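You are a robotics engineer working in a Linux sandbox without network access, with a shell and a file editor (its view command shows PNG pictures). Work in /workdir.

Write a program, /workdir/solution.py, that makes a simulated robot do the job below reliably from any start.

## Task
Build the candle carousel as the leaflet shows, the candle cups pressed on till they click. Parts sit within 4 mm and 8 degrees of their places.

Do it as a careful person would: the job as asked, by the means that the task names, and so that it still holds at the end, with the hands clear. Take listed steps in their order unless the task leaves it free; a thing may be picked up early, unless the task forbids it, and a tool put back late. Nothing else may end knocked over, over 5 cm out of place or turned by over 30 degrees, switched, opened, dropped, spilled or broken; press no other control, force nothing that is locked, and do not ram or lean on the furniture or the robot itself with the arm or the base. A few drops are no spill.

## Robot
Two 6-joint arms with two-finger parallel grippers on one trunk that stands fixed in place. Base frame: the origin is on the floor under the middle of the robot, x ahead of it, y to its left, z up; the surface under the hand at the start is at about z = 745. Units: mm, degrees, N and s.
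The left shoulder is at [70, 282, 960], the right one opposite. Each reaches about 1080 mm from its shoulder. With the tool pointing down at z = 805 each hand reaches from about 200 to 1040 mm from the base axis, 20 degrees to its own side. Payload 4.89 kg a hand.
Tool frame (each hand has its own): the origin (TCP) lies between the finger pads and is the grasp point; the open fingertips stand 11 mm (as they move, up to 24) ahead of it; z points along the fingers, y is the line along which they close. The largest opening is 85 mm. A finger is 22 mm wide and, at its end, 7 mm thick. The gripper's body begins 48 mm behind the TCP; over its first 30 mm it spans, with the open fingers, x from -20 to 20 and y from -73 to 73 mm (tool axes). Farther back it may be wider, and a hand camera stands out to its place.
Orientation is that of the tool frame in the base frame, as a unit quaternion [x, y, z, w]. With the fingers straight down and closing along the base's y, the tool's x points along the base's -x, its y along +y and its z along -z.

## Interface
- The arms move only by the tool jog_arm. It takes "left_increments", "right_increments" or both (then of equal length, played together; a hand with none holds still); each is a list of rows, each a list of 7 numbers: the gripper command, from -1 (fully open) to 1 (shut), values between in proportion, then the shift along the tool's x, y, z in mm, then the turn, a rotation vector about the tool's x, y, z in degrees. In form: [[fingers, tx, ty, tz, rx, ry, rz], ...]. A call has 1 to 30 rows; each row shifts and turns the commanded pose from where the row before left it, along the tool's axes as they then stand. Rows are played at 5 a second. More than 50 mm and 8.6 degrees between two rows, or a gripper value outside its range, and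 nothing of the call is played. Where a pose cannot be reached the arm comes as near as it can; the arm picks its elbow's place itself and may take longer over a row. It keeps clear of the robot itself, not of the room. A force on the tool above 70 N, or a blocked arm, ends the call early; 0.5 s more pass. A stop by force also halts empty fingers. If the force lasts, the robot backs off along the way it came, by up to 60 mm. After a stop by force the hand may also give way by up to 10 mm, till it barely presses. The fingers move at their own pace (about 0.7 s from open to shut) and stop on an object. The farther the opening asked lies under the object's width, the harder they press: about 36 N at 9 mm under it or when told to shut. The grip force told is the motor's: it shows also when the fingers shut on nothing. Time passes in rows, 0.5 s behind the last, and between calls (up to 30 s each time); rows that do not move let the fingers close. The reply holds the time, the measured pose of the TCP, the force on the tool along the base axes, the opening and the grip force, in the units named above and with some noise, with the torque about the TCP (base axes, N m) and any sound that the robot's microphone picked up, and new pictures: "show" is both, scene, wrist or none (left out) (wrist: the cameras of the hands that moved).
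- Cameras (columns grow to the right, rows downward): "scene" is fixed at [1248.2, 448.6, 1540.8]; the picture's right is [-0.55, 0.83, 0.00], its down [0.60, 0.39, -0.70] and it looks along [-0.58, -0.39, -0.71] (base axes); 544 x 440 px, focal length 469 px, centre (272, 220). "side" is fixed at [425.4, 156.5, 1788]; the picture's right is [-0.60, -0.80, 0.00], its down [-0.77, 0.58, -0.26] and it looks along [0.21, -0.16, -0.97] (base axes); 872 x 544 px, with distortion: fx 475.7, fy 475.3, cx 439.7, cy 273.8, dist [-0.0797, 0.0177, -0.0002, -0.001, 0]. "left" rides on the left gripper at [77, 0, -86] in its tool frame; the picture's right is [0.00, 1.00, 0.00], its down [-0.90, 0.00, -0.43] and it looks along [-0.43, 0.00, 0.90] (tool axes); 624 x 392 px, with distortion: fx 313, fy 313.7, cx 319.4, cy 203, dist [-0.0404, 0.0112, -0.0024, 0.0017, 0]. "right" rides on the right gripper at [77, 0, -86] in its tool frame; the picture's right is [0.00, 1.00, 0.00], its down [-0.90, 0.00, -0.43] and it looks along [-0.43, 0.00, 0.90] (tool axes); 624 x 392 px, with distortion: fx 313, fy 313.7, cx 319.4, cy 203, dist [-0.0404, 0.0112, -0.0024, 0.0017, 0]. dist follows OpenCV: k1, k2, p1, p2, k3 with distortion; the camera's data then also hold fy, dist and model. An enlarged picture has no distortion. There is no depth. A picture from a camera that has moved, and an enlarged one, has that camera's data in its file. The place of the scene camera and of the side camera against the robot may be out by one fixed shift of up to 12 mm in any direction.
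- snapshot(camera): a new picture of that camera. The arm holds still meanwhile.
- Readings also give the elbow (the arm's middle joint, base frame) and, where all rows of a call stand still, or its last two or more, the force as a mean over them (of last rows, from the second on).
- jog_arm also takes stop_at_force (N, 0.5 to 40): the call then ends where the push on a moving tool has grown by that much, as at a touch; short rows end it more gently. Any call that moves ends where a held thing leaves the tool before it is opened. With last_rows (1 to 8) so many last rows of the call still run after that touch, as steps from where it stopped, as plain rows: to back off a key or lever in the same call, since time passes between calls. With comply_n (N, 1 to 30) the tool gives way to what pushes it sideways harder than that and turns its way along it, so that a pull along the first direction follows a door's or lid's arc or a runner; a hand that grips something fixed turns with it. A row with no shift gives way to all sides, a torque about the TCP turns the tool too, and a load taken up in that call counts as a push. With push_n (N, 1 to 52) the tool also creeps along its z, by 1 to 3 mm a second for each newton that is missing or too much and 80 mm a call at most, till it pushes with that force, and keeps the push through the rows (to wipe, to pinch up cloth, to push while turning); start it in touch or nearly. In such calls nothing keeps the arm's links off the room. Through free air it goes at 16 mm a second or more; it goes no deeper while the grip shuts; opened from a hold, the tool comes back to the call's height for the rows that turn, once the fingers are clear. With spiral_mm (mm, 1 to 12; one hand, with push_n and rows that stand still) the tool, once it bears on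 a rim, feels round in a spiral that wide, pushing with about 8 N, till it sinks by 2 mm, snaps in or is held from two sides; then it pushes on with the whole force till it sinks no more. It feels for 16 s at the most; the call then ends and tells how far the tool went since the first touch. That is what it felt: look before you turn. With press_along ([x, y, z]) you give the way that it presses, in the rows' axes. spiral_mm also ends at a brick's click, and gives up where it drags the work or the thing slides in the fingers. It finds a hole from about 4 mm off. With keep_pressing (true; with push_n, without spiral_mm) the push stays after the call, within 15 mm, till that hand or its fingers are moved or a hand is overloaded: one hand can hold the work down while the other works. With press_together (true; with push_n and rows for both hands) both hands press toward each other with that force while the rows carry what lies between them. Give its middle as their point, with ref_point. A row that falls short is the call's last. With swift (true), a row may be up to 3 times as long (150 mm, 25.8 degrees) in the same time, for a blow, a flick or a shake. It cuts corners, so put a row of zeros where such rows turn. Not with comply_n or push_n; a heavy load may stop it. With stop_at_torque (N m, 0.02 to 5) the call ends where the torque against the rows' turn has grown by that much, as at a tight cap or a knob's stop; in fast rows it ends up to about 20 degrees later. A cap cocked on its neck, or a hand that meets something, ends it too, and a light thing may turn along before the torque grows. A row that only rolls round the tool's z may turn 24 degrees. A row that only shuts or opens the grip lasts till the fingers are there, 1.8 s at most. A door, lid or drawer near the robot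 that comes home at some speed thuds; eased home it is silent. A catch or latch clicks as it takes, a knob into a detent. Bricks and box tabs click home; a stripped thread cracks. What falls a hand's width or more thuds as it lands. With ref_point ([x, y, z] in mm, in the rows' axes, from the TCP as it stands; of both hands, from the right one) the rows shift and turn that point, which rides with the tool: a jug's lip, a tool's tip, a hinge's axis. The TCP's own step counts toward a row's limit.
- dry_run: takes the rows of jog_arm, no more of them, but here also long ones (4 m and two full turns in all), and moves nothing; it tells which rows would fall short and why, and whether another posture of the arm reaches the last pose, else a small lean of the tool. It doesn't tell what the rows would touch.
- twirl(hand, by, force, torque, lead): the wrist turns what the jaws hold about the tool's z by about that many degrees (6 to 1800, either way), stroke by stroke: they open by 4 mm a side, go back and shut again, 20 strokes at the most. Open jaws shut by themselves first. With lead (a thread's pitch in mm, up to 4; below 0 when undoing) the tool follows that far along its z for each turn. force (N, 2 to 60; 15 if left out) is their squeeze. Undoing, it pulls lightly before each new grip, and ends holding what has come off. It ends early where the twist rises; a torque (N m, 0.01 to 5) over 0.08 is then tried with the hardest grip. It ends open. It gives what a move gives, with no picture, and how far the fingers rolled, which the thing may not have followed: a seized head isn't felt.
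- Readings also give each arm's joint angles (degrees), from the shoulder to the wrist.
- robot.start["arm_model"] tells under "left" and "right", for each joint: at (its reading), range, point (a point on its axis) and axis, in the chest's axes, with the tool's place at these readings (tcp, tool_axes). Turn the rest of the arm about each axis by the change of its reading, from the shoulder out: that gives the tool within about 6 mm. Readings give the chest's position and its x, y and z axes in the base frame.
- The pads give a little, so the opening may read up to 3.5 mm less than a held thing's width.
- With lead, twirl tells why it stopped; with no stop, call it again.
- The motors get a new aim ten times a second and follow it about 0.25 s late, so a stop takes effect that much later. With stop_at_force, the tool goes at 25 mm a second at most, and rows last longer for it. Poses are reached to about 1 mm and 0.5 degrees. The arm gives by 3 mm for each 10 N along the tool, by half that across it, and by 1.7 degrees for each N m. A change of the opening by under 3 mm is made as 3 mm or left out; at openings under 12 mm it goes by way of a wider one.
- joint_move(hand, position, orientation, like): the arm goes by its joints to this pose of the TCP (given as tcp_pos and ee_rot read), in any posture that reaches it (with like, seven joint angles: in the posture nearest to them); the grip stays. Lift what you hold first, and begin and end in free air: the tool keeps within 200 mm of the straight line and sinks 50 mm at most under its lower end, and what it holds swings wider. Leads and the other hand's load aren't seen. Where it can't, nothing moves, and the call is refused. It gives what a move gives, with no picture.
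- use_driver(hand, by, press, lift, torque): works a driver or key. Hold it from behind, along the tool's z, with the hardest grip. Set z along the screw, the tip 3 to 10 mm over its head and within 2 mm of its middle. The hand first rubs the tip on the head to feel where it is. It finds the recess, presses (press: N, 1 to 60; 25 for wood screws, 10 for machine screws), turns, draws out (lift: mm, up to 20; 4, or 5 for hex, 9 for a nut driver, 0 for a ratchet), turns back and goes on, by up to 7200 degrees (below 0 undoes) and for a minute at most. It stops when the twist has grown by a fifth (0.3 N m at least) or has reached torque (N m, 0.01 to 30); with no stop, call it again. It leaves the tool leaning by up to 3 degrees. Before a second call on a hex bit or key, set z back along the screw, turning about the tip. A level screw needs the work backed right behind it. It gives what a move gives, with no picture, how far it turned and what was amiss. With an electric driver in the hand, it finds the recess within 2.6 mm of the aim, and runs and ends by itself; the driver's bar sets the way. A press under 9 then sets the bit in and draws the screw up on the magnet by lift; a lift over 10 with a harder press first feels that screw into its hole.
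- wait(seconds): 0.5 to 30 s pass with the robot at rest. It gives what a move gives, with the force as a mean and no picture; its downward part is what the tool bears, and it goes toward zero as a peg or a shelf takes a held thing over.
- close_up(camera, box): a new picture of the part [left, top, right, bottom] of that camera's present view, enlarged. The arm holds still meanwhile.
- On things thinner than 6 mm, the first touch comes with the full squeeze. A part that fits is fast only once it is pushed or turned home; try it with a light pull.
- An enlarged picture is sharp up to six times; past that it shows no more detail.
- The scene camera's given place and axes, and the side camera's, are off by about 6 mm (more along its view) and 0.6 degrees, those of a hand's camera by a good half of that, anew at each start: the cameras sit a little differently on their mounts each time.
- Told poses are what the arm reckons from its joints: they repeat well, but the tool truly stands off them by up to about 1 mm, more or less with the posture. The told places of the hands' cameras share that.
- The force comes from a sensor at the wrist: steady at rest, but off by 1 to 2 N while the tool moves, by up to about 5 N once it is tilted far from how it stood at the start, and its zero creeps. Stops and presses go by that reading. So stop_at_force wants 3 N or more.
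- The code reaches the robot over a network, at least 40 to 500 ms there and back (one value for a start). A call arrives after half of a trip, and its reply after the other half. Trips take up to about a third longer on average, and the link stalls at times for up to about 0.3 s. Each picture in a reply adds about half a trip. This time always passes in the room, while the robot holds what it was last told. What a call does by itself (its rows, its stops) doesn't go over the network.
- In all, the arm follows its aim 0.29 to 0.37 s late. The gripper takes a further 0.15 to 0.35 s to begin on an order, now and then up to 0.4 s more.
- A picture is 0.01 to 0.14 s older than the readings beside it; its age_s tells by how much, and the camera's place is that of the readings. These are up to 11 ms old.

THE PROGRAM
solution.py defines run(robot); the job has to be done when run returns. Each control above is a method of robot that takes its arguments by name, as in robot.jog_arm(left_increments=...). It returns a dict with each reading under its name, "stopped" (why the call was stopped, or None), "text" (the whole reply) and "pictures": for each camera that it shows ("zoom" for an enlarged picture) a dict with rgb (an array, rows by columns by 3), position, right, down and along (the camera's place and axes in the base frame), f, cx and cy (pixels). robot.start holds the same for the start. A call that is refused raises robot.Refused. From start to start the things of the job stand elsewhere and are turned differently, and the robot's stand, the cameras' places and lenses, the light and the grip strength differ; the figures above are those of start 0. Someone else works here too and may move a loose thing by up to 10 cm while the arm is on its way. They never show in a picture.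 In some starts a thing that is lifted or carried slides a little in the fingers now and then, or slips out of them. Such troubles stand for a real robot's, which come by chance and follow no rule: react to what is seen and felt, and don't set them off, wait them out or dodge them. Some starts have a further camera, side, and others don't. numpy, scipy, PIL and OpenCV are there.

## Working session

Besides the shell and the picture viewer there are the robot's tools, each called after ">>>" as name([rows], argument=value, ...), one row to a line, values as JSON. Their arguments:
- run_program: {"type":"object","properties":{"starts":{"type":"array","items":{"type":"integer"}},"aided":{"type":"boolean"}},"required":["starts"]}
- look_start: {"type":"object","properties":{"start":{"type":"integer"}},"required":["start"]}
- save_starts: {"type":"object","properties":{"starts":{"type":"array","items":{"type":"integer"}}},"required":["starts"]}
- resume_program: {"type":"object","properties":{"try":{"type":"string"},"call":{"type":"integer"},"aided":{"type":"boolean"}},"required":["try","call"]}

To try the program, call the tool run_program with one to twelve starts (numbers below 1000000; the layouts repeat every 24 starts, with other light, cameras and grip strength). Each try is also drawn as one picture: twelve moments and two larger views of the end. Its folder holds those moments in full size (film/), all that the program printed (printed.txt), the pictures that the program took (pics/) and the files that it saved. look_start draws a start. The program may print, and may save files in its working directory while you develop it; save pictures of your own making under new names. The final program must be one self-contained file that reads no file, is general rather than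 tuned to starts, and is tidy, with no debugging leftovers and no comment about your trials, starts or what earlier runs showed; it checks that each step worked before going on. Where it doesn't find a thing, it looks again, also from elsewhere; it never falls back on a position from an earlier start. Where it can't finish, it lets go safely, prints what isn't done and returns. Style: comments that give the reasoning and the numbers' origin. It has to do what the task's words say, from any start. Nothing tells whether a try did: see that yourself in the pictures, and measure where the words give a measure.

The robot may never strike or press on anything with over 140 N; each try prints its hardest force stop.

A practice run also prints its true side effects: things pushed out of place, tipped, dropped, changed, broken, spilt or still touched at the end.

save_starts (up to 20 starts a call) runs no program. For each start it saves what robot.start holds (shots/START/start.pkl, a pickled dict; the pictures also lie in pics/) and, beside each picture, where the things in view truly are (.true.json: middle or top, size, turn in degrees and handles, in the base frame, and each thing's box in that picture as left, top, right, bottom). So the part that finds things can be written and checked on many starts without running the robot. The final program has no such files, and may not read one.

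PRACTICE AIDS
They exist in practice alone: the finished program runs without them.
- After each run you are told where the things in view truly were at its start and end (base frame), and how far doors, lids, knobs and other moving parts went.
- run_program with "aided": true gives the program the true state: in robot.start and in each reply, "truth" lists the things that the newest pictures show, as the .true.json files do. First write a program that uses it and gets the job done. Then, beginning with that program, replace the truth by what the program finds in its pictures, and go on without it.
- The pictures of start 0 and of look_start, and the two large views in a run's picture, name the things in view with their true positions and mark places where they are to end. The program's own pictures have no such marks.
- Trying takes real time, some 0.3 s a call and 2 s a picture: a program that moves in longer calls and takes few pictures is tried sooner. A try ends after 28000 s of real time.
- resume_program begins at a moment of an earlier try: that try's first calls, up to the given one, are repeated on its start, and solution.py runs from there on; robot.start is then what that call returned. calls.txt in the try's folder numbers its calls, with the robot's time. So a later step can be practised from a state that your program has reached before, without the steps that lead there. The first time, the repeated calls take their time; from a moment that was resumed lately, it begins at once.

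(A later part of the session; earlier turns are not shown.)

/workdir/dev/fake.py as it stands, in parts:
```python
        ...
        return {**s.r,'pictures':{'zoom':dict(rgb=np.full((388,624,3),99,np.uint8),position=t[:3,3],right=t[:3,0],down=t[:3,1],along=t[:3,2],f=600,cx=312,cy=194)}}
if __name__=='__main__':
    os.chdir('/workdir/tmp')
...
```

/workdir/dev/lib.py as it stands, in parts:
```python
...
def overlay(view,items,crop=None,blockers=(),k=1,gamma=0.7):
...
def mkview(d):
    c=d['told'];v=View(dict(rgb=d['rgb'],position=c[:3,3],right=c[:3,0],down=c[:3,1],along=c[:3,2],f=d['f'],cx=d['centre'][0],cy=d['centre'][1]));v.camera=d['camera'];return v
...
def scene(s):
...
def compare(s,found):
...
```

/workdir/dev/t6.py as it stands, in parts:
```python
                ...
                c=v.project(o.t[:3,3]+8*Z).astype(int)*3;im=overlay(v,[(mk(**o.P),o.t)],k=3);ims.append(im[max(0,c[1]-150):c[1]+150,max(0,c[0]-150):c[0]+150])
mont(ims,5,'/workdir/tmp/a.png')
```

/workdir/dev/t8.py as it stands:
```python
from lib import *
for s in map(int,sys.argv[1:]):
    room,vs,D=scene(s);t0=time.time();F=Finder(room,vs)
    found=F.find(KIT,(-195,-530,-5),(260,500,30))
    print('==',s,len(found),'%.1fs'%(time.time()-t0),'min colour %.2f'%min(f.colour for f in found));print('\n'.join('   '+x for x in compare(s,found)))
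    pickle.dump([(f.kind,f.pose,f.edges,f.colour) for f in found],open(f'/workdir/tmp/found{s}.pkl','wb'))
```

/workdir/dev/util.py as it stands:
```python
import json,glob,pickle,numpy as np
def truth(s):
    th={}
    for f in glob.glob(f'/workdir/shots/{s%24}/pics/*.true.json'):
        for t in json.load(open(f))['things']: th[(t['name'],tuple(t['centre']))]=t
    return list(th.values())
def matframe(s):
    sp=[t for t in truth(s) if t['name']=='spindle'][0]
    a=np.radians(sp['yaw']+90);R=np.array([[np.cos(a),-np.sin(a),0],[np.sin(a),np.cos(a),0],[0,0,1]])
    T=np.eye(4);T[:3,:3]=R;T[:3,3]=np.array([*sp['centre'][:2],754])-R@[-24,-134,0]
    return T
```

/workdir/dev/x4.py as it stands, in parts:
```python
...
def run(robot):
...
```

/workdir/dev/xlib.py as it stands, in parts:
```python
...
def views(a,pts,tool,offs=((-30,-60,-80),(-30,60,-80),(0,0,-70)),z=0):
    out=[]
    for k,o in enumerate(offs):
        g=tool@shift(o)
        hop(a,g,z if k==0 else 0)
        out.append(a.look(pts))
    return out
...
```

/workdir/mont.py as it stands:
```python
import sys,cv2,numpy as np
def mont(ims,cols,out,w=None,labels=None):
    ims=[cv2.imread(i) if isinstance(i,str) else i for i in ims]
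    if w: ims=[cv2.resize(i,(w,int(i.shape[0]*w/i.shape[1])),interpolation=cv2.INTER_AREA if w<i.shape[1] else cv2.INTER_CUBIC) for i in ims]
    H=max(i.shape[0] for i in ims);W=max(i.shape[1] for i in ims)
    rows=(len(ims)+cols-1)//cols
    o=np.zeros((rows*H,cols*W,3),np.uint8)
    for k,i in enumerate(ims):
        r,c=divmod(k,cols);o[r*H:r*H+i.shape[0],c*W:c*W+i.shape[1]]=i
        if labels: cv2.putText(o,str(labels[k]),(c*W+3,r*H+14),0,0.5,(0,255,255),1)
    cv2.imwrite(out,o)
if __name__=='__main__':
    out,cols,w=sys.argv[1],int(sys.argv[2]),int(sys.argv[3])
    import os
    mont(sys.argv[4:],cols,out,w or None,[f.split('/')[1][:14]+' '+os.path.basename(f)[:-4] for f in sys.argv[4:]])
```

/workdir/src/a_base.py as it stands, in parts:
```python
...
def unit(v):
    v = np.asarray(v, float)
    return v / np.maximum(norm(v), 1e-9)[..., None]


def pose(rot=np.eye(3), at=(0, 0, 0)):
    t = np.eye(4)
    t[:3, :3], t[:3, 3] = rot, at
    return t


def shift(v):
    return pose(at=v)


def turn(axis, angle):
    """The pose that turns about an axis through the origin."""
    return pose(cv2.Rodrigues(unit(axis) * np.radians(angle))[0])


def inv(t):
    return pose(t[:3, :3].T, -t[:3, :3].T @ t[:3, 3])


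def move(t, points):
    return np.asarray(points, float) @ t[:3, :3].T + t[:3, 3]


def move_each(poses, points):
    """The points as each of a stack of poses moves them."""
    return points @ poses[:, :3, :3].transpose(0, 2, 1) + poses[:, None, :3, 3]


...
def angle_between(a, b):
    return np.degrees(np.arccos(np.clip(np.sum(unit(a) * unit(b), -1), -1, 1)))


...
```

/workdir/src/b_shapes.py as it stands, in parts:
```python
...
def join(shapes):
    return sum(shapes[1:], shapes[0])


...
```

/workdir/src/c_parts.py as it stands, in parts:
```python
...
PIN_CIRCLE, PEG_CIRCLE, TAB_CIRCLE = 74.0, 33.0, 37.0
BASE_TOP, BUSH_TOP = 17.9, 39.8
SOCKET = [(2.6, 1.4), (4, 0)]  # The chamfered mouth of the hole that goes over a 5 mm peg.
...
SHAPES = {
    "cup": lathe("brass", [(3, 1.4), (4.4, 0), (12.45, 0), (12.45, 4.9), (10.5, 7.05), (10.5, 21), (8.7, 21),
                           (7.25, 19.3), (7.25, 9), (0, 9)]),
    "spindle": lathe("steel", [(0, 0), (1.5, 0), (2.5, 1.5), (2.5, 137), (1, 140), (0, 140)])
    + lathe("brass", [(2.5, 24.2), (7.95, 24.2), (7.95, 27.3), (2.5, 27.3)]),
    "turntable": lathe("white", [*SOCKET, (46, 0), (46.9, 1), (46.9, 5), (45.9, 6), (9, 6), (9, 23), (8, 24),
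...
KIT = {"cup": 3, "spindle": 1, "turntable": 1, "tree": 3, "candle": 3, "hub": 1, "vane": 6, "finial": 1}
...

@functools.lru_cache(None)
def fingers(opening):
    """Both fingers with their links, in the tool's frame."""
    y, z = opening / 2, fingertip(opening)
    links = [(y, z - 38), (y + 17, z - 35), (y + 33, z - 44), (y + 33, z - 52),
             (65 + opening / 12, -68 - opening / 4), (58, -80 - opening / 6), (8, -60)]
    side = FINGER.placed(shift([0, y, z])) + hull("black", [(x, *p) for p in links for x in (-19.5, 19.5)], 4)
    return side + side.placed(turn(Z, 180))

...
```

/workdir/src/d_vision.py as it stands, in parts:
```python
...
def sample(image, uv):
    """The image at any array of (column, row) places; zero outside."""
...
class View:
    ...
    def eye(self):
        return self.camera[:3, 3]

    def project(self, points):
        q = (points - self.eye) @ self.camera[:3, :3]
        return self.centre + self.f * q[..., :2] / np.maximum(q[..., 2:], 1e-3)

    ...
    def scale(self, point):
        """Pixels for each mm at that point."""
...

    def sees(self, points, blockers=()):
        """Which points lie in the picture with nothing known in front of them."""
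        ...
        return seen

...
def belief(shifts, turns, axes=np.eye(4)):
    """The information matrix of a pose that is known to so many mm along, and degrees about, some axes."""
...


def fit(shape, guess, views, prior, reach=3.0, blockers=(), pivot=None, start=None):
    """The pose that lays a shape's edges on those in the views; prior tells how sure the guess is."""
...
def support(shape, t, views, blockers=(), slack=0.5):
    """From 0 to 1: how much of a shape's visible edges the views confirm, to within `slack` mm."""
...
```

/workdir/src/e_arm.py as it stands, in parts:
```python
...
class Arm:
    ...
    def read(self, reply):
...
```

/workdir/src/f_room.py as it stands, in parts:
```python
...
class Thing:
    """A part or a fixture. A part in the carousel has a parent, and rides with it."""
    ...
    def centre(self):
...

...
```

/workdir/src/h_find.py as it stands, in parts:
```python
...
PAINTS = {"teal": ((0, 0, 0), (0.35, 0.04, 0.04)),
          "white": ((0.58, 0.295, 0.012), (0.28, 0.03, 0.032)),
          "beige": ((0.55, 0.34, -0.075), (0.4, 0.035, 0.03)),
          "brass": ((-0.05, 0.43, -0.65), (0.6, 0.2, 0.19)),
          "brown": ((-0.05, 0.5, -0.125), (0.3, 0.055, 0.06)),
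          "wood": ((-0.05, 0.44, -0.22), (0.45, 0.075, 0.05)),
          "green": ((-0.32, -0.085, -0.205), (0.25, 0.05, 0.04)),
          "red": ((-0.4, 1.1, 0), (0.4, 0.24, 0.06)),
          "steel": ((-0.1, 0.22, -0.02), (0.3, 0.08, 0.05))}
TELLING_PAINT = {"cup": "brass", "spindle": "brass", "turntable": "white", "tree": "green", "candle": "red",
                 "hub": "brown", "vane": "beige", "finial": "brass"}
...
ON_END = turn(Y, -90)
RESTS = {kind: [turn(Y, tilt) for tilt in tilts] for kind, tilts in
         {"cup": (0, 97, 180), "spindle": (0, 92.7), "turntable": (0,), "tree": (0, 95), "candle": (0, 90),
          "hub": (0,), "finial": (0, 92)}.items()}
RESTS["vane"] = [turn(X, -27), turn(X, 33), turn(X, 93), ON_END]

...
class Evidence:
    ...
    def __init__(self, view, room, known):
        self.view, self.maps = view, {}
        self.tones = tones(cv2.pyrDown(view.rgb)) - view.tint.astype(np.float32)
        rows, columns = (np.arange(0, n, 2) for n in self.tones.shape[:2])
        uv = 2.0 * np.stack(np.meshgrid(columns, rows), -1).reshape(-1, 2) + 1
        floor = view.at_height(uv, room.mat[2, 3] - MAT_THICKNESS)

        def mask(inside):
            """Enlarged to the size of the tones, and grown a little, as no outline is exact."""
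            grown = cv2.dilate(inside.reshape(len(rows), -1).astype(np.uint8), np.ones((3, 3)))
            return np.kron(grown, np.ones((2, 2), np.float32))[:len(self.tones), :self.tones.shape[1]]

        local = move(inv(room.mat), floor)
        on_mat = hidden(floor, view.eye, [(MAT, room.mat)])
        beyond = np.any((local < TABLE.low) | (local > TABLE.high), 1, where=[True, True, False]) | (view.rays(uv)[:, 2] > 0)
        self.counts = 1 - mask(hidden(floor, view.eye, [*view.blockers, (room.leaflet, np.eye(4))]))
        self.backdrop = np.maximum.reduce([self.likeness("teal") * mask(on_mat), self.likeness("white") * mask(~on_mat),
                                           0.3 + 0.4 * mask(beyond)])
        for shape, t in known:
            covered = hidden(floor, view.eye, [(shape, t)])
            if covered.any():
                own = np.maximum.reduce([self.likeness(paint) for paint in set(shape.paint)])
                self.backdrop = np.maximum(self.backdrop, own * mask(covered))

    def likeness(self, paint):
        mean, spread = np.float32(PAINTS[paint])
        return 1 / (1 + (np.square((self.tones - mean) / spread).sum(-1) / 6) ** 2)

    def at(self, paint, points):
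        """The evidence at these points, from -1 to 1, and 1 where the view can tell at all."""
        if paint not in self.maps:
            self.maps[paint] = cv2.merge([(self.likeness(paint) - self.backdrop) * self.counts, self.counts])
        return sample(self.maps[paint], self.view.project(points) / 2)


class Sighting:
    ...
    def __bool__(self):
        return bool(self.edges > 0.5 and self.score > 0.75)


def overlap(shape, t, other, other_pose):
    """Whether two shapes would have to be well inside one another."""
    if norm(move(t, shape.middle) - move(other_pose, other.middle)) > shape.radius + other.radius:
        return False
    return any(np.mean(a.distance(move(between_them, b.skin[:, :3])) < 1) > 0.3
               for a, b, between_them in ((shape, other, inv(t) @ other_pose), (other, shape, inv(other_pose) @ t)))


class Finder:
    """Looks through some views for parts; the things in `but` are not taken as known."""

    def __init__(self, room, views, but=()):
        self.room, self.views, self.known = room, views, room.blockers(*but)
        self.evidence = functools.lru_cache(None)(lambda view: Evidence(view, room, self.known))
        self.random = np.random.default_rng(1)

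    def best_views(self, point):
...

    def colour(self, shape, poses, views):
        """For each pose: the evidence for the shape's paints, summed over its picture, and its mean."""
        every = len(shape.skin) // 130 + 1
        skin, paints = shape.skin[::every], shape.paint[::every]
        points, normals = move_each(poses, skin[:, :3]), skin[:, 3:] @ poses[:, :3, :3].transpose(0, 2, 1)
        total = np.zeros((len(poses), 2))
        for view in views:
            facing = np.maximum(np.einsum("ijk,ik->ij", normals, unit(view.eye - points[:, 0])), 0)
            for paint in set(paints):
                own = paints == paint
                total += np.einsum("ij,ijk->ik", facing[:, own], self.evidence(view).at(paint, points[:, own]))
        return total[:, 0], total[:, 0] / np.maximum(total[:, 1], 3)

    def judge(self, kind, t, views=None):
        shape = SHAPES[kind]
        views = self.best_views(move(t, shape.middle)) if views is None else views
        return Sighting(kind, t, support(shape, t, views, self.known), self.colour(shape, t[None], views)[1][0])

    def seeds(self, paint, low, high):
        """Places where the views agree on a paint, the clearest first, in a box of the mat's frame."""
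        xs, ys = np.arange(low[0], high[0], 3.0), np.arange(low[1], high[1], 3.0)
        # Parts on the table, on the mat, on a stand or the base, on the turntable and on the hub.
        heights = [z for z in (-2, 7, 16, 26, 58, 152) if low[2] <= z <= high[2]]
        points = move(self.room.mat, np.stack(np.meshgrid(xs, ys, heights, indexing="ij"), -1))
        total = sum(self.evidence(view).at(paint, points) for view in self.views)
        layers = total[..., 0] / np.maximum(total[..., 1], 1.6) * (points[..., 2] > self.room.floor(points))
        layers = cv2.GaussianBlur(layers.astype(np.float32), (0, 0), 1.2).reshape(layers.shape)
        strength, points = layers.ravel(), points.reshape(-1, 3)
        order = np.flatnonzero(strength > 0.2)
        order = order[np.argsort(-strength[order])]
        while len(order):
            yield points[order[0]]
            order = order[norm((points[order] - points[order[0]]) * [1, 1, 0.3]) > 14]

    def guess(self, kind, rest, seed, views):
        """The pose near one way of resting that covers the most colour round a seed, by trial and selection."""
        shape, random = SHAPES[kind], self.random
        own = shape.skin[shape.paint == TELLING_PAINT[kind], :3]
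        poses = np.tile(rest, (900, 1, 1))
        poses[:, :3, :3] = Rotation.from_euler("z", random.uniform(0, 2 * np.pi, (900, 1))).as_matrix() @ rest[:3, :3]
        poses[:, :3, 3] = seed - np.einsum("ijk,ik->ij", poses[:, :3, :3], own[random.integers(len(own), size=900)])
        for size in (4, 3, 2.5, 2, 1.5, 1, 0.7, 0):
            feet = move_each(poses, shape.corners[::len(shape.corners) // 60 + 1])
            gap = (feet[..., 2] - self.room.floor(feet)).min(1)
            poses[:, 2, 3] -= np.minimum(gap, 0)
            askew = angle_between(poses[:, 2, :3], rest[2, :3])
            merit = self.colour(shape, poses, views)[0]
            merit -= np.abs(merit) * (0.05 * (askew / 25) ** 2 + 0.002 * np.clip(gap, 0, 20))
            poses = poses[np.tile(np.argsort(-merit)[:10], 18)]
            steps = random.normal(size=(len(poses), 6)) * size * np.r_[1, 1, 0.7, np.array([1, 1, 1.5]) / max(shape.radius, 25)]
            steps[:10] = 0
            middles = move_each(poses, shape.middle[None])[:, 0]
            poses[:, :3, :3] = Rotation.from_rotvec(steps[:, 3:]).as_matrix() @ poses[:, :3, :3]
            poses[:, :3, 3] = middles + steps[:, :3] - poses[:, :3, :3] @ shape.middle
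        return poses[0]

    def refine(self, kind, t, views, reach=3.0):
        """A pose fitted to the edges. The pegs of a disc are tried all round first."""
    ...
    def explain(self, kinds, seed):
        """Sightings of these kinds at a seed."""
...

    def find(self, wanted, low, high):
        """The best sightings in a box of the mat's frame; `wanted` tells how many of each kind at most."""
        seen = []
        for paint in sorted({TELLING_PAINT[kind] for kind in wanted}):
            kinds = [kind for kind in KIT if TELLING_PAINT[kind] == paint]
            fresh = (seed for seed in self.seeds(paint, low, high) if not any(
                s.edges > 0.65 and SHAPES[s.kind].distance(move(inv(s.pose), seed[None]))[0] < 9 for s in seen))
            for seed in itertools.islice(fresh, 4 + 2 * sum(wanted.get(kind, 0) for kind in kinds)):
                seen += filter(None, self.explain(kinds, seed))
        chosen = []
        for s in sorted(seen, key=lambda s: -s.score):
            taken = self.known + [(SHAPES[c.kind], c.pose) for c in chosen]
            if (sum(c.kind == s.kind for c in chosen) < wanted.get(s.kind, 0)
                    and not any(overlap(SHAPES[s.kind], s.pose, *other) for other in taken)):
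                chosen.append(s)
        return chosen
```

```bash
cd /workdir/dev && cat > t9.py <<'E'
from lib import *
def crop(v,items,p,r=45,px=260):
    k=px/(2*r*v.scale(p));c=((v.project(p)+.5)*k).astype(int);im=overlay(v,items,k=k);im=cv2.copyMakeBorder(im,px,px,px,px,0);return im[c[1]+px//2:c[1]+px*3//2,c[0]+px//2:c[0]+px*3//2]
if __name__=='__main__':
  ims=[];lab=[]
  for a in sys.argv[1:]:
    s,kind,*p=a.split(',');p=np.array(p,float);room,vs,D=scene(int(s));F=Finder(room,vs);l=move(inv(room.mat),p)
    seeds=list(F.seeds(TELLING_PAINT[kind],l-[40,40,50],l+[40,40,20]));print(a,'seeds',[(x-p).round() for x in seeds])
    ss=[x for seed in seeds[:2] for x in F.explain([kind],seed)]
    for x in ss: print('   ',x.centre-p,'tilt %.0f e %.2f c %.2f'%(angle_between(x.pose[:3,2],Z),x.edges,x.colour),bool(x),[overlap(SHAPES[kind],x.pose,*o) for o in F.known].count(True))
    b=max(ss,key=lambda x:x.score,default=None)
    for v in F.best_views(p)[:3]:
        ims.append(crop(v,[(SHAPES[kind],b.pose)] if b is not None else [],p));lab.append(a[:9])
        e=F.evidence(v);e.at(TELLING_PAINT[kind],p[None]);m=e.maps[TELLING_PAINT[kind]][...,0];w=mkview(dict(rgb=np.repeat(cv2.resize(np.uint8(127+127*m),tuple(v.size.tolist()))[...,None],3,2),told=v.told,camera=v.camera,f=v.f,centre=v.centre));ims.append(crop(w,[],p));lab.append('')
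    while len(ims)%6: ims.append(ims[-1]*0);lab.append('')
  mont(ims,6,'/workdir/tmp/a.png',None,lab)
E
python3 t9.py 96,tree,885,-389,778 96,vane,864,-231,771 110,tree,708,-279,778 110,spindle,766,-144,790
```

```text
96,tree,885,-389,778 seeds [array([ 5., -1., -8.]), array([-10.,  -1.,   2.])]
    [-4.16 -0.02  1.9 ] tilt 20 e 0.43 c 0.28 False 0
    [-4.22 -0.05  2.11] tilt 20 e 0.44 c 0.28 False 0
96,vane,864,-231,771 seeds [array([17., -1., -1.]), array([ 2., -1., -1.]), array([ 32.,  -1., -10.]), array([-13.,  -1.,  -1.]), array([-28.,  -1.,   9.]), array([  2., -40., -10.]), array([ 26.,  14., -10.])]
    [-0.17  0.07 -0.63] tilt 3 e 0.82 c 0.58 True 1
    [-0.18  0.08 -0.58] tilt 3 e 0.83 c 0.58 True 1
    [-0.02  1.94 -1.18] tilt 107 e 0.22 c 0.43 False 0
    [-0.17  0.08 -0.62] tilt 3 e 0.82 c 0.58 True 1
    [-0.18  0.08 -0.57] tilt 3 e 0.83 c 0.58 True 1
    [-0.15  2.03 -0.73] tilt 108 e 0.23 c 0.42 False 0
    [-7.35 -3.14 18.71] tilt 74 e 0.18 c 0.29 False 0
110,tree,708,-279,778 seeds [array([-1., -1., -8.])]
    [0.   0.13 0.57] tilt 1 e 0.61 c 0.32 True 0
110,spindle,766,-144,790 seeds [array([ -1.,  -4., -10.])]
```

View /workdir/tmp/a.png

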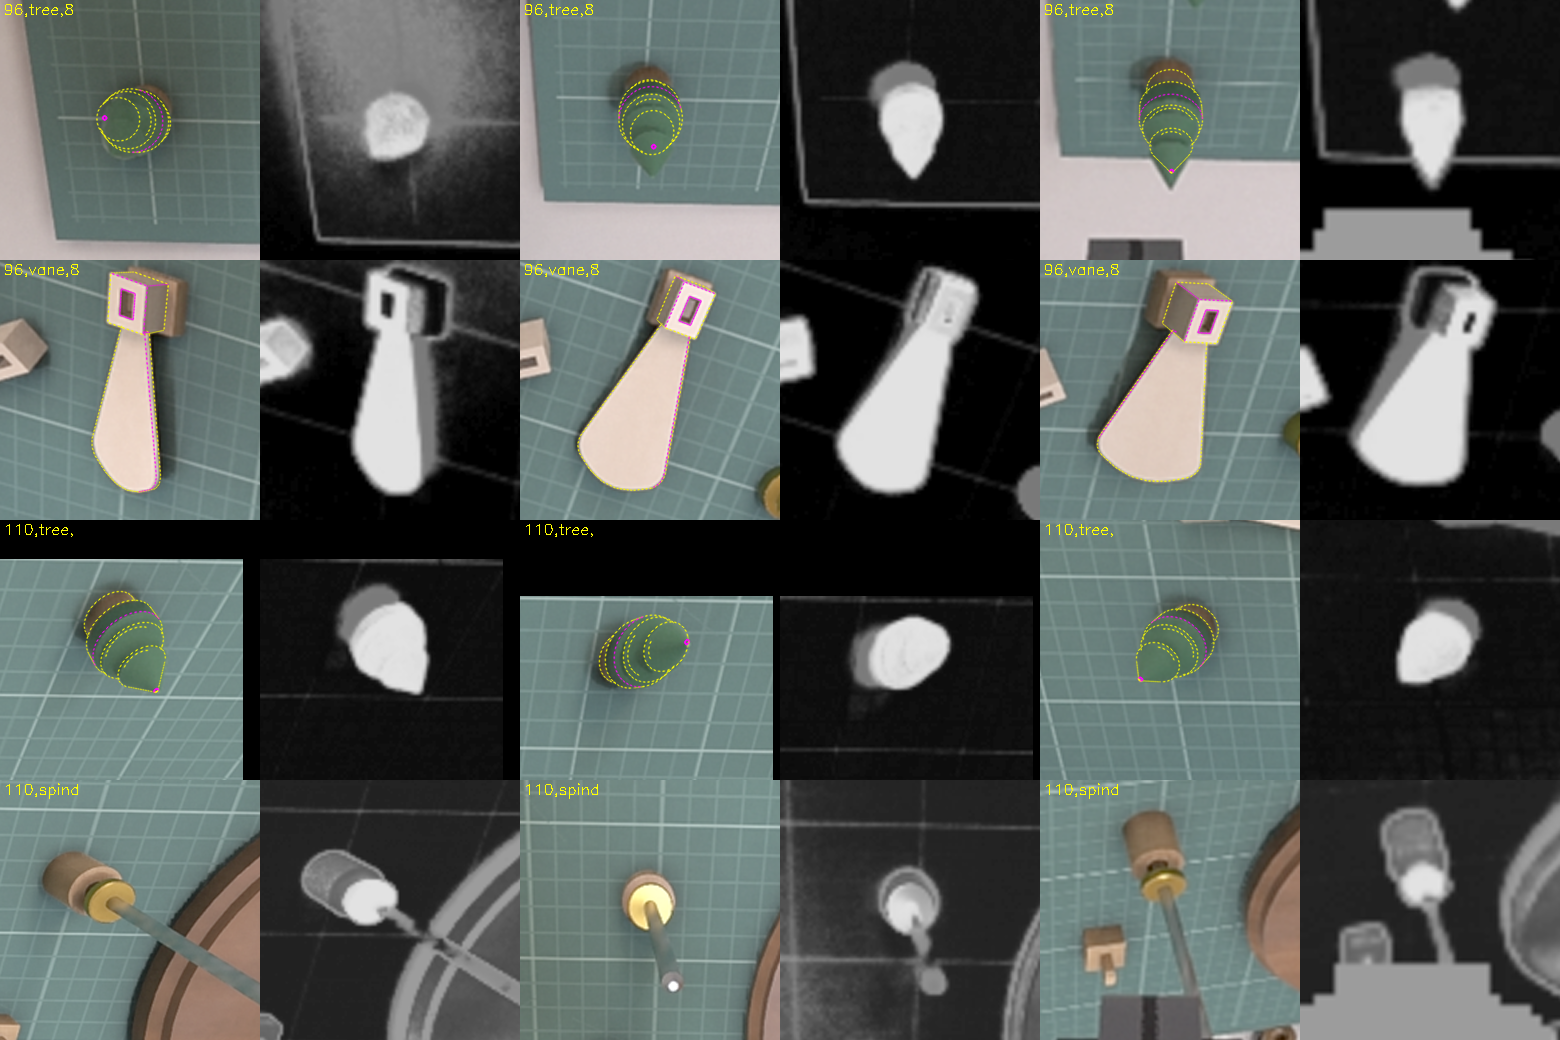

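```bash
cd /workdir && python3 - <<'E'
p='src/h_find.py';s=open(p).read()
s=s.replace('''          "red": ((-0.4, 1.1, 0), (0.4, 0.24, 0.06)),
          "steel": ((-0.1, 0.22, -0.02), (0.3, 0.08, 0.05))}
''','''          "red": ((-0.4, 1.1, 0), (0.4, 0.24, 0.06))}  # Steel mirrors the mat and has no colour to go by.
''')
s=s.replace('''{"cup": (0, 97, 180), "spindle": (0, 92.7), "turntable": (0,), "tree": (0, 95), "candle": (0, 90),
          "hub": (0,), "finial": (0, 92)}''','''{"cup": (0, 97, -97, 180), "spindle": (0, 92.7), "turntable": (0,), "tree": (0, 95, -95),
          "candle": (0, 90, -90), "hub": (0,), "finial": (0, 92, -92)}''')
s=s.replace('''np.maximum.reduce([self.likeness(paint) for paint in set(shape.paint)])
                self.backdrop = np.maximum(self.backdrop, own * mask(covered))

    def likeness(self, paint):
        mean, spread = np.float32(PAINTS[paint])
        return 1 / (1 + (np.square((self.tones - mean) / spread).sum(-1) / 6) ** 2)

    def at(self, paint, points):
        """The evidence at these points, from -1 to 1, and 1 where the view can tell at all."""
        if paint not in self.maps:
            self.maps[paint] = cv2.merge([(self.likeness(paint) - self.backdrop) * self.counts, self.counts])
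        return sample(self.maps[paint], self.view.project(points) / 2)
''','''self.likeness(*set(shape.paint))
                self.backdrop = np.maximum(self.backdrop, own * mask(covered))

    def likeness(self, *paints):
        """From 0 to 1, how much each pixel looks like one of these paints."""
        misses = [np.square((self.tones - mean) / spread) @ np.ones(3, np.float32)
                  for mean, spread in np.float32([PAINTS[paint] for paint in paints if paint in PAINTS])]
        return 1 / (1 + (np.min(misses, 0) / 6) ** 2)

    def at(self, paints, points):
        """The evidence at these points, from -1 to 1, and 1 where the view can tell at all."""
        if paints not in self.maps:
            self.maps[paints] = cv2.merge([(self.likeness(*paints) - self.backdrop) * self.counts, self.counts])
        return sample(self.maps[paints], self.view.project(points) / 2)
''')
s=s.replace("self.edges > 0.5 and self.score > 0.75","self.edges > 0.45 and self.score > 0.8").replace("< 1) > 0.3","< 1) > 0.45")
i=s.index("    def colour(self");j=s.index("    def judge")
s=s[:i]+'''    def colour(self, shape, poses, views):
        """For each pose: the evidence for the shape's paints, summed over its picture, and its mean."""
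        skin, paints = coloured_skin(shape)
        points = move_each(poses, skin[:, :3]).astype(np.float32)
        total = np.zeros((len(poses), 2))
        for view in views:
            toward = np.einsum("ij,ijk->ik", unit(view.eye - points[:, 0]), poses[:, :3, :3])
            total += (np.maximum(toward @ skin[:, 3:].T, 0)[:, None] @ self.evidence(view).at(paints, points))[:, 0]
        return total[:, 0], total[:, 0] / np.maximum(total[:, 1], 3)

'''+s[j:]
s=s.replace('''class Finder:''','''@functools.lru_cache(None)
def coloured_skin(shape):
    """Some 130 of a shape's skin points that have a colour, and its paints."""
    skin = shape.skin[np.isin(shape.paint, list(PAINTS))]
    return np.random.default_rng(0).permutation(skin)[:130], tuple(sorted(set(shape.paint)))


class Finder:''')
s=s.replace(".at(paint, points) for view",".at((paint,), points) for view")
s=s.replace('''        poses = np.tile(rest, (900, 1, 1))
        poses[:, :3, :3] = Rotation.from_euler("z", random.uniform(0, 2 * np.pi, (900, 1))).as_matrix() @ rest[:3, :3]
        poses[:, :3, 3] = seed - np.einsum("ijk,ik->ij", poses[:, :3, :3], own[random.integers(len(own), size=900)])
        for size in (4, 3, 2.5, 2, 1.5, 1, 0.7, 0):
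''','''        # Round parts are listed lying both ways, so half a turn covers them.
        count, span, firm = (700, 2 * np.pi, 0.04) if kind == "vane" else (250, np.pi, 0.2)
        poses = np.tile(rest, (count, 1, 1))
        poses[:, :3, :3] = Rotation.from_euler("z", random.uniform(0, span, (count, 1))).as_matrix() @ rest[:3, :3]
        poses[:, :3, 3] = seed - np.einsum("ijk,ik->ij", poses[:, :3, :3], own[random.integers(len(own), size=count)])
        for size in shape.radius / 40 * np.array([5, 4, 3, 0, 0, 0, 0]) + [1.5, 1.2, 1, 1.5, 1, 0.7, 0]:
''').replace("(0.05 * (askew","(firm * (askew").replace("np.argsort(-merit)[:10], 18)","np.argsort(-merit)[:6], 25)").replace("steps[:10] = 0","steps[:6] = 0")
s=s.replace('''        shape = SHAPES[kind]
        t = fit(shape, t, views, belief(3, 8), reach, self.known)
''','''        shape = SHAPES[kind]
        if kind == "spindle" and reach > 2:  # Its colour gives only the place of its collar.
            collar = move(t, COLLAR_TOP * Z)
            turns = [turn(Z, a) @ RESTS[kind][1] for a in np.arange(0, 360, 2)] if t[2, 2] < 0.7 else [np.eye(4)]
            t = max((shift(collar) @ r @ shift(-COLLAR_TOP * Z) for r in turns), key=lambda t: support(shape, t, views, slack=2))
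        t = fit(shape, t, views, belief(3, 8), reach, self.known)
''')
open(p,'w').write(s)
p='src/c_parts.py';s=open(p).read()
s=s.replace("BASE_TOP, BUSH_TOP = 17.9, 39.8","BASE_TOP, BUSH_TOP, COLLAR_TOP = 17.9, 39.8, 27.3").replace("(7.95, 27.3), (2.5, 27.3)","(7.95, COLLAR_TOP), (2.5, COLLAR_TOP)")
open(p,'w').write(s)
p='dev/t9.py';s=open(p).read()
s=s.replace("e.at(TELLING_PAINT[kind],p[None]);m=e.maps[TELLING_PAINT[kind]]","pp=coloured_skin(SHAPES[kind])[1];e.at(pp,p[None]);m=e.maps[pp]");open(p,'w').write(s)
E
cd dev; export OMP_NUM_THREADS=1 OPENBLAS_NUM_THREADS=1; (python3 t8.py 96 100 102 106 110 > /tmp/o1 &  python3 t8.py 111 113 114 117 >/tmp/o2; wait); cat /tmp/o1 /tmp/o2
```

```text
== 96 19 33.6s min colour 0.39
   poor tree d 0.4 tilt 1/0 e 0.62 c 0.54
   poor tree d 0.3 tilt 1/0 e 0.61 c 0.46
   cups (2deg z764 e0.77 c0.63) (92deg z756 e0.62 c0.58) (3deg z765 e0.68 c0.43)
== 100 17 30.9s min colour 0.46
   MISSING candle [645.0, -180.0, 782.0] tilt 0
   cups (1deg z764 e0.78 c0.59) (4deg z763 e0.73 c0.56)
== 102 18 26.0s min colour 0.47
   poor candle d 2.5 tilt 1/0 e 0.58 c 0.57
   poor candle d 2.0 tilt 2/0 e 0.60 c 0.48
   MISSING tree [415.0, -493.0, 778.0] tilt 0
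   poor tree d 1.9 tilt 0/0 e 0.63 c 0.47
   poor tree d 1.8 tilt 1/0 e 0.63 c 0.47
   poor hub d 1.0 tilt 1/0 e 0.60 c 0.54
   poor vane d 2.6 tilt 91/90 e 0.65 c 0.58
   MISSING vane [535.0, -811.0, 756.0] tilt 90
   cups (1deg z763 e0.73 c0.59) (1deg z764 e0.67 c0.59) (1deg z764 e0.68 c0.56)
== 106 19 23.4s min colour 0.43
   poor tree d 0.7 tilt 0/0 e 0.58 c 0.46
   poor tree d 0.9 tilt 5/0 e 0.57 c 0.56
   poor tree d 0.5 tilt 1/0 e 0.62 c 0.53
   cups (1deg z766 e0.81 c0.58) (1deg z766 e0.71 c0.62) (3deg z765 e0.65 c0.61)
== 110 19 26.7s min colour 0.35
   poor tree d 0.7 tilt 1/0 e 0.60 c 0.51
   poor vane d 2.5 tilt 26/26 e 0.84 c 0.62
   poor finial d 0.7 tilt 88/88 e 0.63 c 0.60
   cups (1deg z766 e0.79 c0.57) (2deg z766 e0.77 c0.59) (2deg z765 e0.76 c0.57)
== 111 18 26.7s min colour 0.40
   MISSING tree [999.0, -260.0, 755.0] tilt 103
   poor vane d 2.6 tilt 91/90 e 0.74 c 0.50
   cups (1deg z765 e0.83 c0.60) (1deg z766 e0.76 c0.55) (2deg z766 e0.73 c0.59)
== 113 19 24.9s min colour 0.42
   poor tree d 2.2 tilt 0/0 e 0.57 c 0.48
   poor tree d 0.3 tilt 2/0 e 0.55 c 0.54
   poor hub d 0.8 tilt 0/0 e 0.64 c 0.56
   cups (2deg z766 e0.86 c0.63) (2deg z766 e0.81 c0.61) (1deg z765 e0.78 c0.58)
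== 114 16 34.8s min colour 0.41
   MISSING tree [904.0, -380.0, 778.0] tilt 0
   poor hub d 1.5 tilt 12/12 e 0.60 c 0.59
   poor vane d 0.8 tilt 91/90 e 0.58 c 0.53
   MISSING vane [970.0, -296.0, 756.0] tilt 90
   cups (1deg z764 e0.86 c0.61) (28deg z761 e0.74 c0.60)
== 117 19 24.6s min colour 0.42
   poor tree d 0.4 tilt 1/0 e 0.63 c 0.46
   poor tree d 1.3 tilt 3/0 e 0.62 c 0.55
   poor tree d 0.6 tilt 1/0 e 0.61 c 0.54
   cups (28deg z761 e0.84 c0.64) (1deg z766 e0.83 c0.60) (1deg z766 e0.85 c0.50)
```

```bash
cd /workdir/dev && export OMP_NUM_THREADS=1 OPENBLAS_NUM_THREADS=1; python3 t9.py 100,candle,645,-180,782 102,tree,415,-493,778 102,vane,535,-811,756 111,tree,999,-260,755 114,tree,904,-380,778 114,vane,970,-296,756 | cut -c1-160; python3 -c "
import cProfile,pstats,sys
sys.argv=['t8','110']
cProfile.run(open('t8.py').read(),'/tmp/p')
pstats.Stats('/tmp/p').sort_stats('cumtime').print_stats(22)" | grep -E "src|norm|cv2" | cut -c1-130
```

```text
100,candle,645,-180,782 seeds [array([ 2., -1., -2.])]
    [ 0.85 -0.42  3.2 ] tilt 0 e 0.80 c 0.44 True 0
102,tree,415,-493,778 seeds [array([ 1., -2., -8.])]
    [-0.62 -1.45 -0.44] tilt 3 e 0.53 c 0.51 False 0
102,vane,535,-811,756 seeds [array([26., 11., -4.]), array([13., 19.,  5.])]
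    [-0.37 -0.69 -1.  ] tilt 94 e 0.54 c 0.38 False 0
    [-0.38 -0.71 -0.78] tilt 93 e 0.53 c 0.39 False 0
111,tree,999,-260,755 seeds []
114,tree,904,-380,778 seeds [array([-4.,  2.,  2.]), array([  8.,  -4., -17.])]
    [-0.28 -0.11 -0.74] tilt 1 e 0.57 c 0.42 False 0
    [-0.28 -0.12 -0.75] tilt 1 e 0.57 c 0.44 False 0
114,vane,970,-296,756 seeds [array([ 2., 29., -4.]), array([ -7., -16.,   5.]), array([-7., -1.,  5.]), array([-10.,  23.,  14.]), array([  2., -28.,  -4.])]
    [-6.86  3.56  3.38] tilt 48 e 0.26 c 0.25 False 0
    [-3.39 -0.   -2.51] tilt 111 e 0.44 c 0.35 False 0
    [-0.94  0.19 -0.7 ] tilt 93 e 0.50 c 0.54 False 0
        1    0.001    0.001   26.719   26.719 /workdir/src/h_find.py:192(find)
       43    0.002    0.000   24.418    0.568 /workdir/src/h_find.py:185(explain)
      120    0.005    0.000   19.476    0.162 /workdir/src/h_find.py:171(refine)
     2024    0.268    0.000   12.366    0.006 /workdir/src/d_vision.py:174(support)
    13341    2.480    0.000   11.582    0.001 /workdir/src/d_vision.py:108(match_edges)
     1624    0.004    0.000    9.192    0.006 /workdir/src/h_find.py:177(<lambda>)
     9578    0.179    0.000    7.164    0.001 /workdir/src/d_vision.py:98(visible_edges)
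      130    0.035    0.000    6.981    0.054 /workdir/src/d_vision.py:156(fit)
    13341    1.073    0.000    6.303    0.000 /workdir/src/d_vision.py:90(edge_strength)
     5892    0.146    0.000    5.570    0.001 /workdir/src/d_vision.py:133(edge_terms)
      185    0.206    0.001    4.839    0.026 /workdir/src/h_find.py:147(guess)
     6218    0.139    0.000    4.455    0.001 /workdir/src/h_find.py:69(at)
    20074    2.156    0.000    4.453    0.000 /workdir/src/b_shapes.py:50(hides)
     1600    0.325    0.000    3.870    0.002 /workdir/src/h_find.py:116(colour)
    56875    3.712    0.000    3.730    0.000 /workdir/src/d_vision.py:53(project)
   118875    0.566    0.000    3.670    0.000 /workdir/src/a_base.py:16(norm)
    32912    0.179    0.000    3.236    0.000 /workdir/src/d_vision.py:7(sample)
    10934    0.462    0.000    3.071    0.000 /workdir/src/d_vision.py:22(hidden)
```

View /workdir/tmp/a.png

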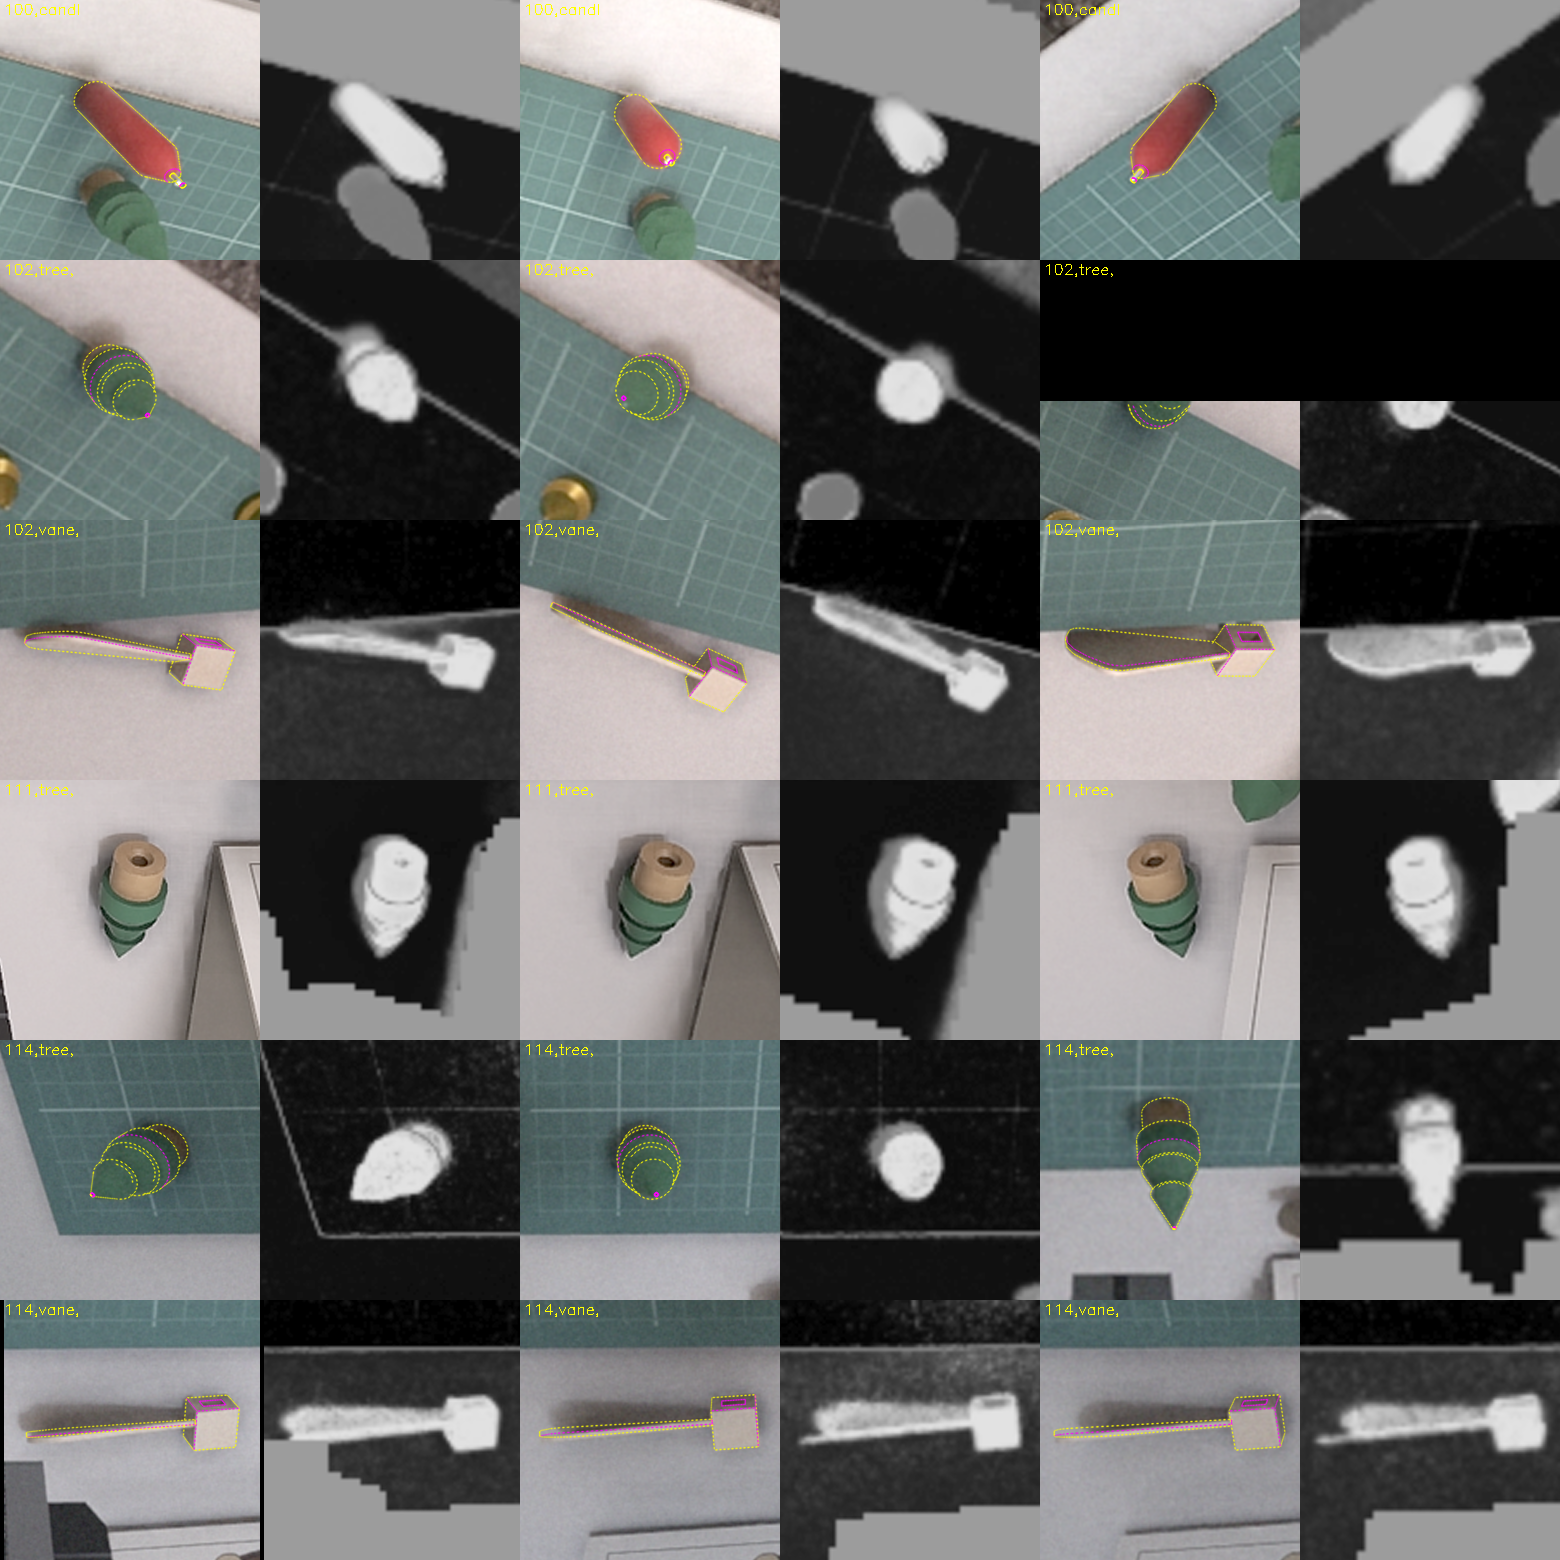

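```bash
cd /workdir && python3 - <<'E'
p='src/h_find.py';s=open(p).read()
s=s.replace('''            kinds = [kind for kind in KIT if TELLING_PAINT[kind] == paint]
''','''            # Cup and finial are both brass, so either is tried against the other.
            kinds = [kind for kind in KIT if TELLING_PAINT[kind] == paint and (kind in wanted or kind != "spindle")]
''').replace("np.arange(0, 360, 2)] if t[2, 2]","np.arange(0, 360, 2.5)] if t[2, 2]").replace("support(shape, t, views, slack=2))","support(shape, t, views[:2], slack=2))")
s=s.replace("turn(X, 93), ON_END]","turn(Y, -11) @ turn(X, 90), ON_END]").replace("self.score > 0.8","self.score > 0.65")
open(p,'w').write(s)
E
cd dev; cat > t8.py <<'E'
from lib import *
for s in map(int,sys.argv[1:]):
    room,vs,D=scene(s);t0=time.time();F=Finder(room,vs)
    t=room.mat@shift([-25,-135,0]);sp=F.refine('spindle',t,F.best_views(t[:3,3]+40*Z));room.parts.append(Thing('spindle',SHAPES['spindle'],sp.pose));F=Finder(room,vs)
    allof=[];ex=F.explain
    def spy(k,seed):
        r=ex(k,seed);allof.extend(r);return r
    F.explain=spy
    found=F.find({k:n for k,n in KIT.items() if k!='spindle'},(-195,-530,-5),(260,500,30))
    false=[x for x in allof if not any(overlap(SHAPES[x.kind],x.pose,SHAPES[f.kind],f.pose) for f in found)];false=sorted(false,key=lambda x:-x.score)[:3]
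    print('==',s,len(found)+1,'%.1fs'%(time.time()-t0),'spindle %.2f %.2f'%(sp.edges,sp.colour),'min score %.2f'%min(f.score for f in found),'false',[(x.kind,x.centre.round().tolist(),round(x.edges,2),round(x.colour,2)) for x in false]);print('\n'.join('   '+x for x in compare(s,found+[sp]) if not x.startswith('poor')))
E
export OMP_NUM_THREADS=1 OPENBLAS_NUM_THREADS=1; (python3 t8.py 96 100 102 106 110 > /tmp/o1 &  python3 t8.py 111 113 114 117 >/tmp/o2; wait); cat /tmp/o1 /tmp/o2 | sed 's/np.float64//g'
cat > t10.py <<'E'
from lib import *
room,vs,D=scene(111);F=Finder(room,vs)
p=np.array([[999,-263,752.4]])
print([F.evidence(v).at(('green',),p)[0] for v in vs if v.sees(p)[0]]);print([sample(F.evidence(v).tones,v.project(p)/2)[0] for v in vs if v.sees(p)[0]])
E
python3 t10.py
```

```text
== 96 19 23.8s spindle 0.71 0.58 min score 0.83 false [('vane', [823.0, 337.0, 765.0], (0.45), (0.63)), ('vane', [960.0, -179.0, 754.0], (0.51), (0.43)), ('vane', [824.0, 335.0, 764.0], (0.43), (0.57))]
   cups (2deg z765 e0.77 c0.64) (3deg z766 e0.73 c0.42) (92deg z757 e0.62 c0.58)
== 100 18 19.8s spindle 0.83 0.57 min score 0.91 false [('vane', [887.0, -302.0, 767.0], (0.44), (0.38)), ('vane', [887.0, -302.0, 767.0], (0.44), (0.38)), ('vane', [850.0, 88.0, 766.0], (0.35), (0.52))]
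   MISSING candle [645.0, -180.0, 782.0] tilt 0
   cups (1deg z764 e0.79 c0.59) (1deg z763 e0.78 c0.55) (92deg z755 e0.72 c0.63)
== 102 19 20.3s spindle 0.82 0.60 min score 0.79 false [('vane', [710.0, -380.0, 767.0], (0.57), (0.54)), ('vane', [709.0, -379.0, 774.0], (0.44), (0.52)), ('vane', [416.0, -722.0, 767.0], (0.41), (0.55))]
   MISSING vane [535.0, -811.0, 756.0] tilt 90
   cups (2deg z763 e0.72 c0.58) (1deg z764 e0.67 c0.59) (1deg z764 e0.68 c0.53)
== 106 19 18.4s spindle 0.69 0.47 min score 0.82 false [('vane', [887.0, 216.0, 765.0], (0.48), (0.58)), ('vane', [626.0, 162.0, 755.0], (0.53), (0.44)), ('vane', [626.0, 162.0, 756.0], (0.52), (0.43))]
   cups (1deg z766 e0.81 c0.58) (1deg z766 e0.72 c0.63) (3deg z765 e0.65 c0.61)
== 110 18 18.8s spindle 0.75 0.45 min score 0.86 false [('vane', [863.0, 295.0, 764.0], (0.55), (0.48)), ('vane', [656.0, -237.0, 764.0], (0.45), (0.57)), ('vane', [825.0, -243.0, 770.0], (0.39), (0.55))]
   MISSING tree [971.0, -63.0, 756.0] tilt 90
   cups (1deg z766 e0.78 c0.58) (1deg z766 e0.77 c0.59) (2deg z765 e0.77 c0.59)
== 111 18 19.4s spindle 0.80 0.48 min score 0.96 false [('vane', [858.0, -415.0, 762.0], (0.5), (0.47)), ('vane', [857.0, -415.0, 760.0], (0.42), (0.59)), ('finial', [991.0, -260.0, 756.0], (0.56), (0.2))]
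   MISSING tree [999.0, -260.0, 755.0] tilt 103
   cups (1deg z765 e0.82 c0.60) (1deg z766 e0.77 c0.54) (2deg z766 e0.73 c0.59)
== 113 19 18.8s spindle 0.67 0.44 min score 0.82 false [('vane', [884.0, -277.0, 762.0], (0.45), (0.57)), ('vane', [888.0, -385.0, 764.0], (0.41), (0.55)), ('vane', [905.0, 335.0, 763.0], (0.48), (0.36))]
   cups (2deg z766 e0.86 c0.63) (2deg z766 e0.82 c0.60) (1deg z765 e0.78 c0.58)
== 114 17 20.4s spindle 0.71 0.54 min score 0.79 false [('cup', [627.0, 11.0, 757.0], (0.44), (0.53)), ('vane', [870.0, 142.0, 761.0], (0.44), (0.45)), ('cup', [629.0, 12.0, 757.0], (0.42), (0.49))]
   MISSING vane [970.0, -296.0, 756.0] tilt 90
   cups (1deg z764 e0.87 c0.60) (28deg z761 e0.74 c0.60)
== 117 19 18.4s spindle 0.73 0.47 min score 0.86 false [('vane', [818.0, -276.0, 768.0], (0.39), (0.56)), ('vane', [812.0, -276.0, 767.0], (0.38), (0.53)), ('vane', [774.0, 165.0, 766.0], (0.46), (0.35))]
   cups (28deg z761 e0.84 c0.64) (1deg z766 e0.84 c0.61) (1deg z766 e0.86 c0.50)
[array([-0.3,  1. ], dtype=float32), array([-0.29,  1.  ], dtype=float32), array([0.7, 1. ], dtype=float32), array([0.31, 1.  ], dtype=float32), array([-0.3,  1. ], dtype=float32), array([0.33, 1.  ], dtype=float32), array([0.66, 1.  ], dtype=float32)]
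[array([ 0.1 ,  0.44, -0.21], dtype=float32), array([-0.02,  0.36, -0.21], dtype=float32), array([-0.25, -0.09, -0.2 ], dtype=float32), array([-0.46, -0.01, -0.26], dtype=float32), array([ 0.05,  0.49, -0.25], dtype=float32), array([-0.27, -0.02, -0.24], dtype=float32), array([-0.08, -0.1 , -0.21], dtype=float32)]
```

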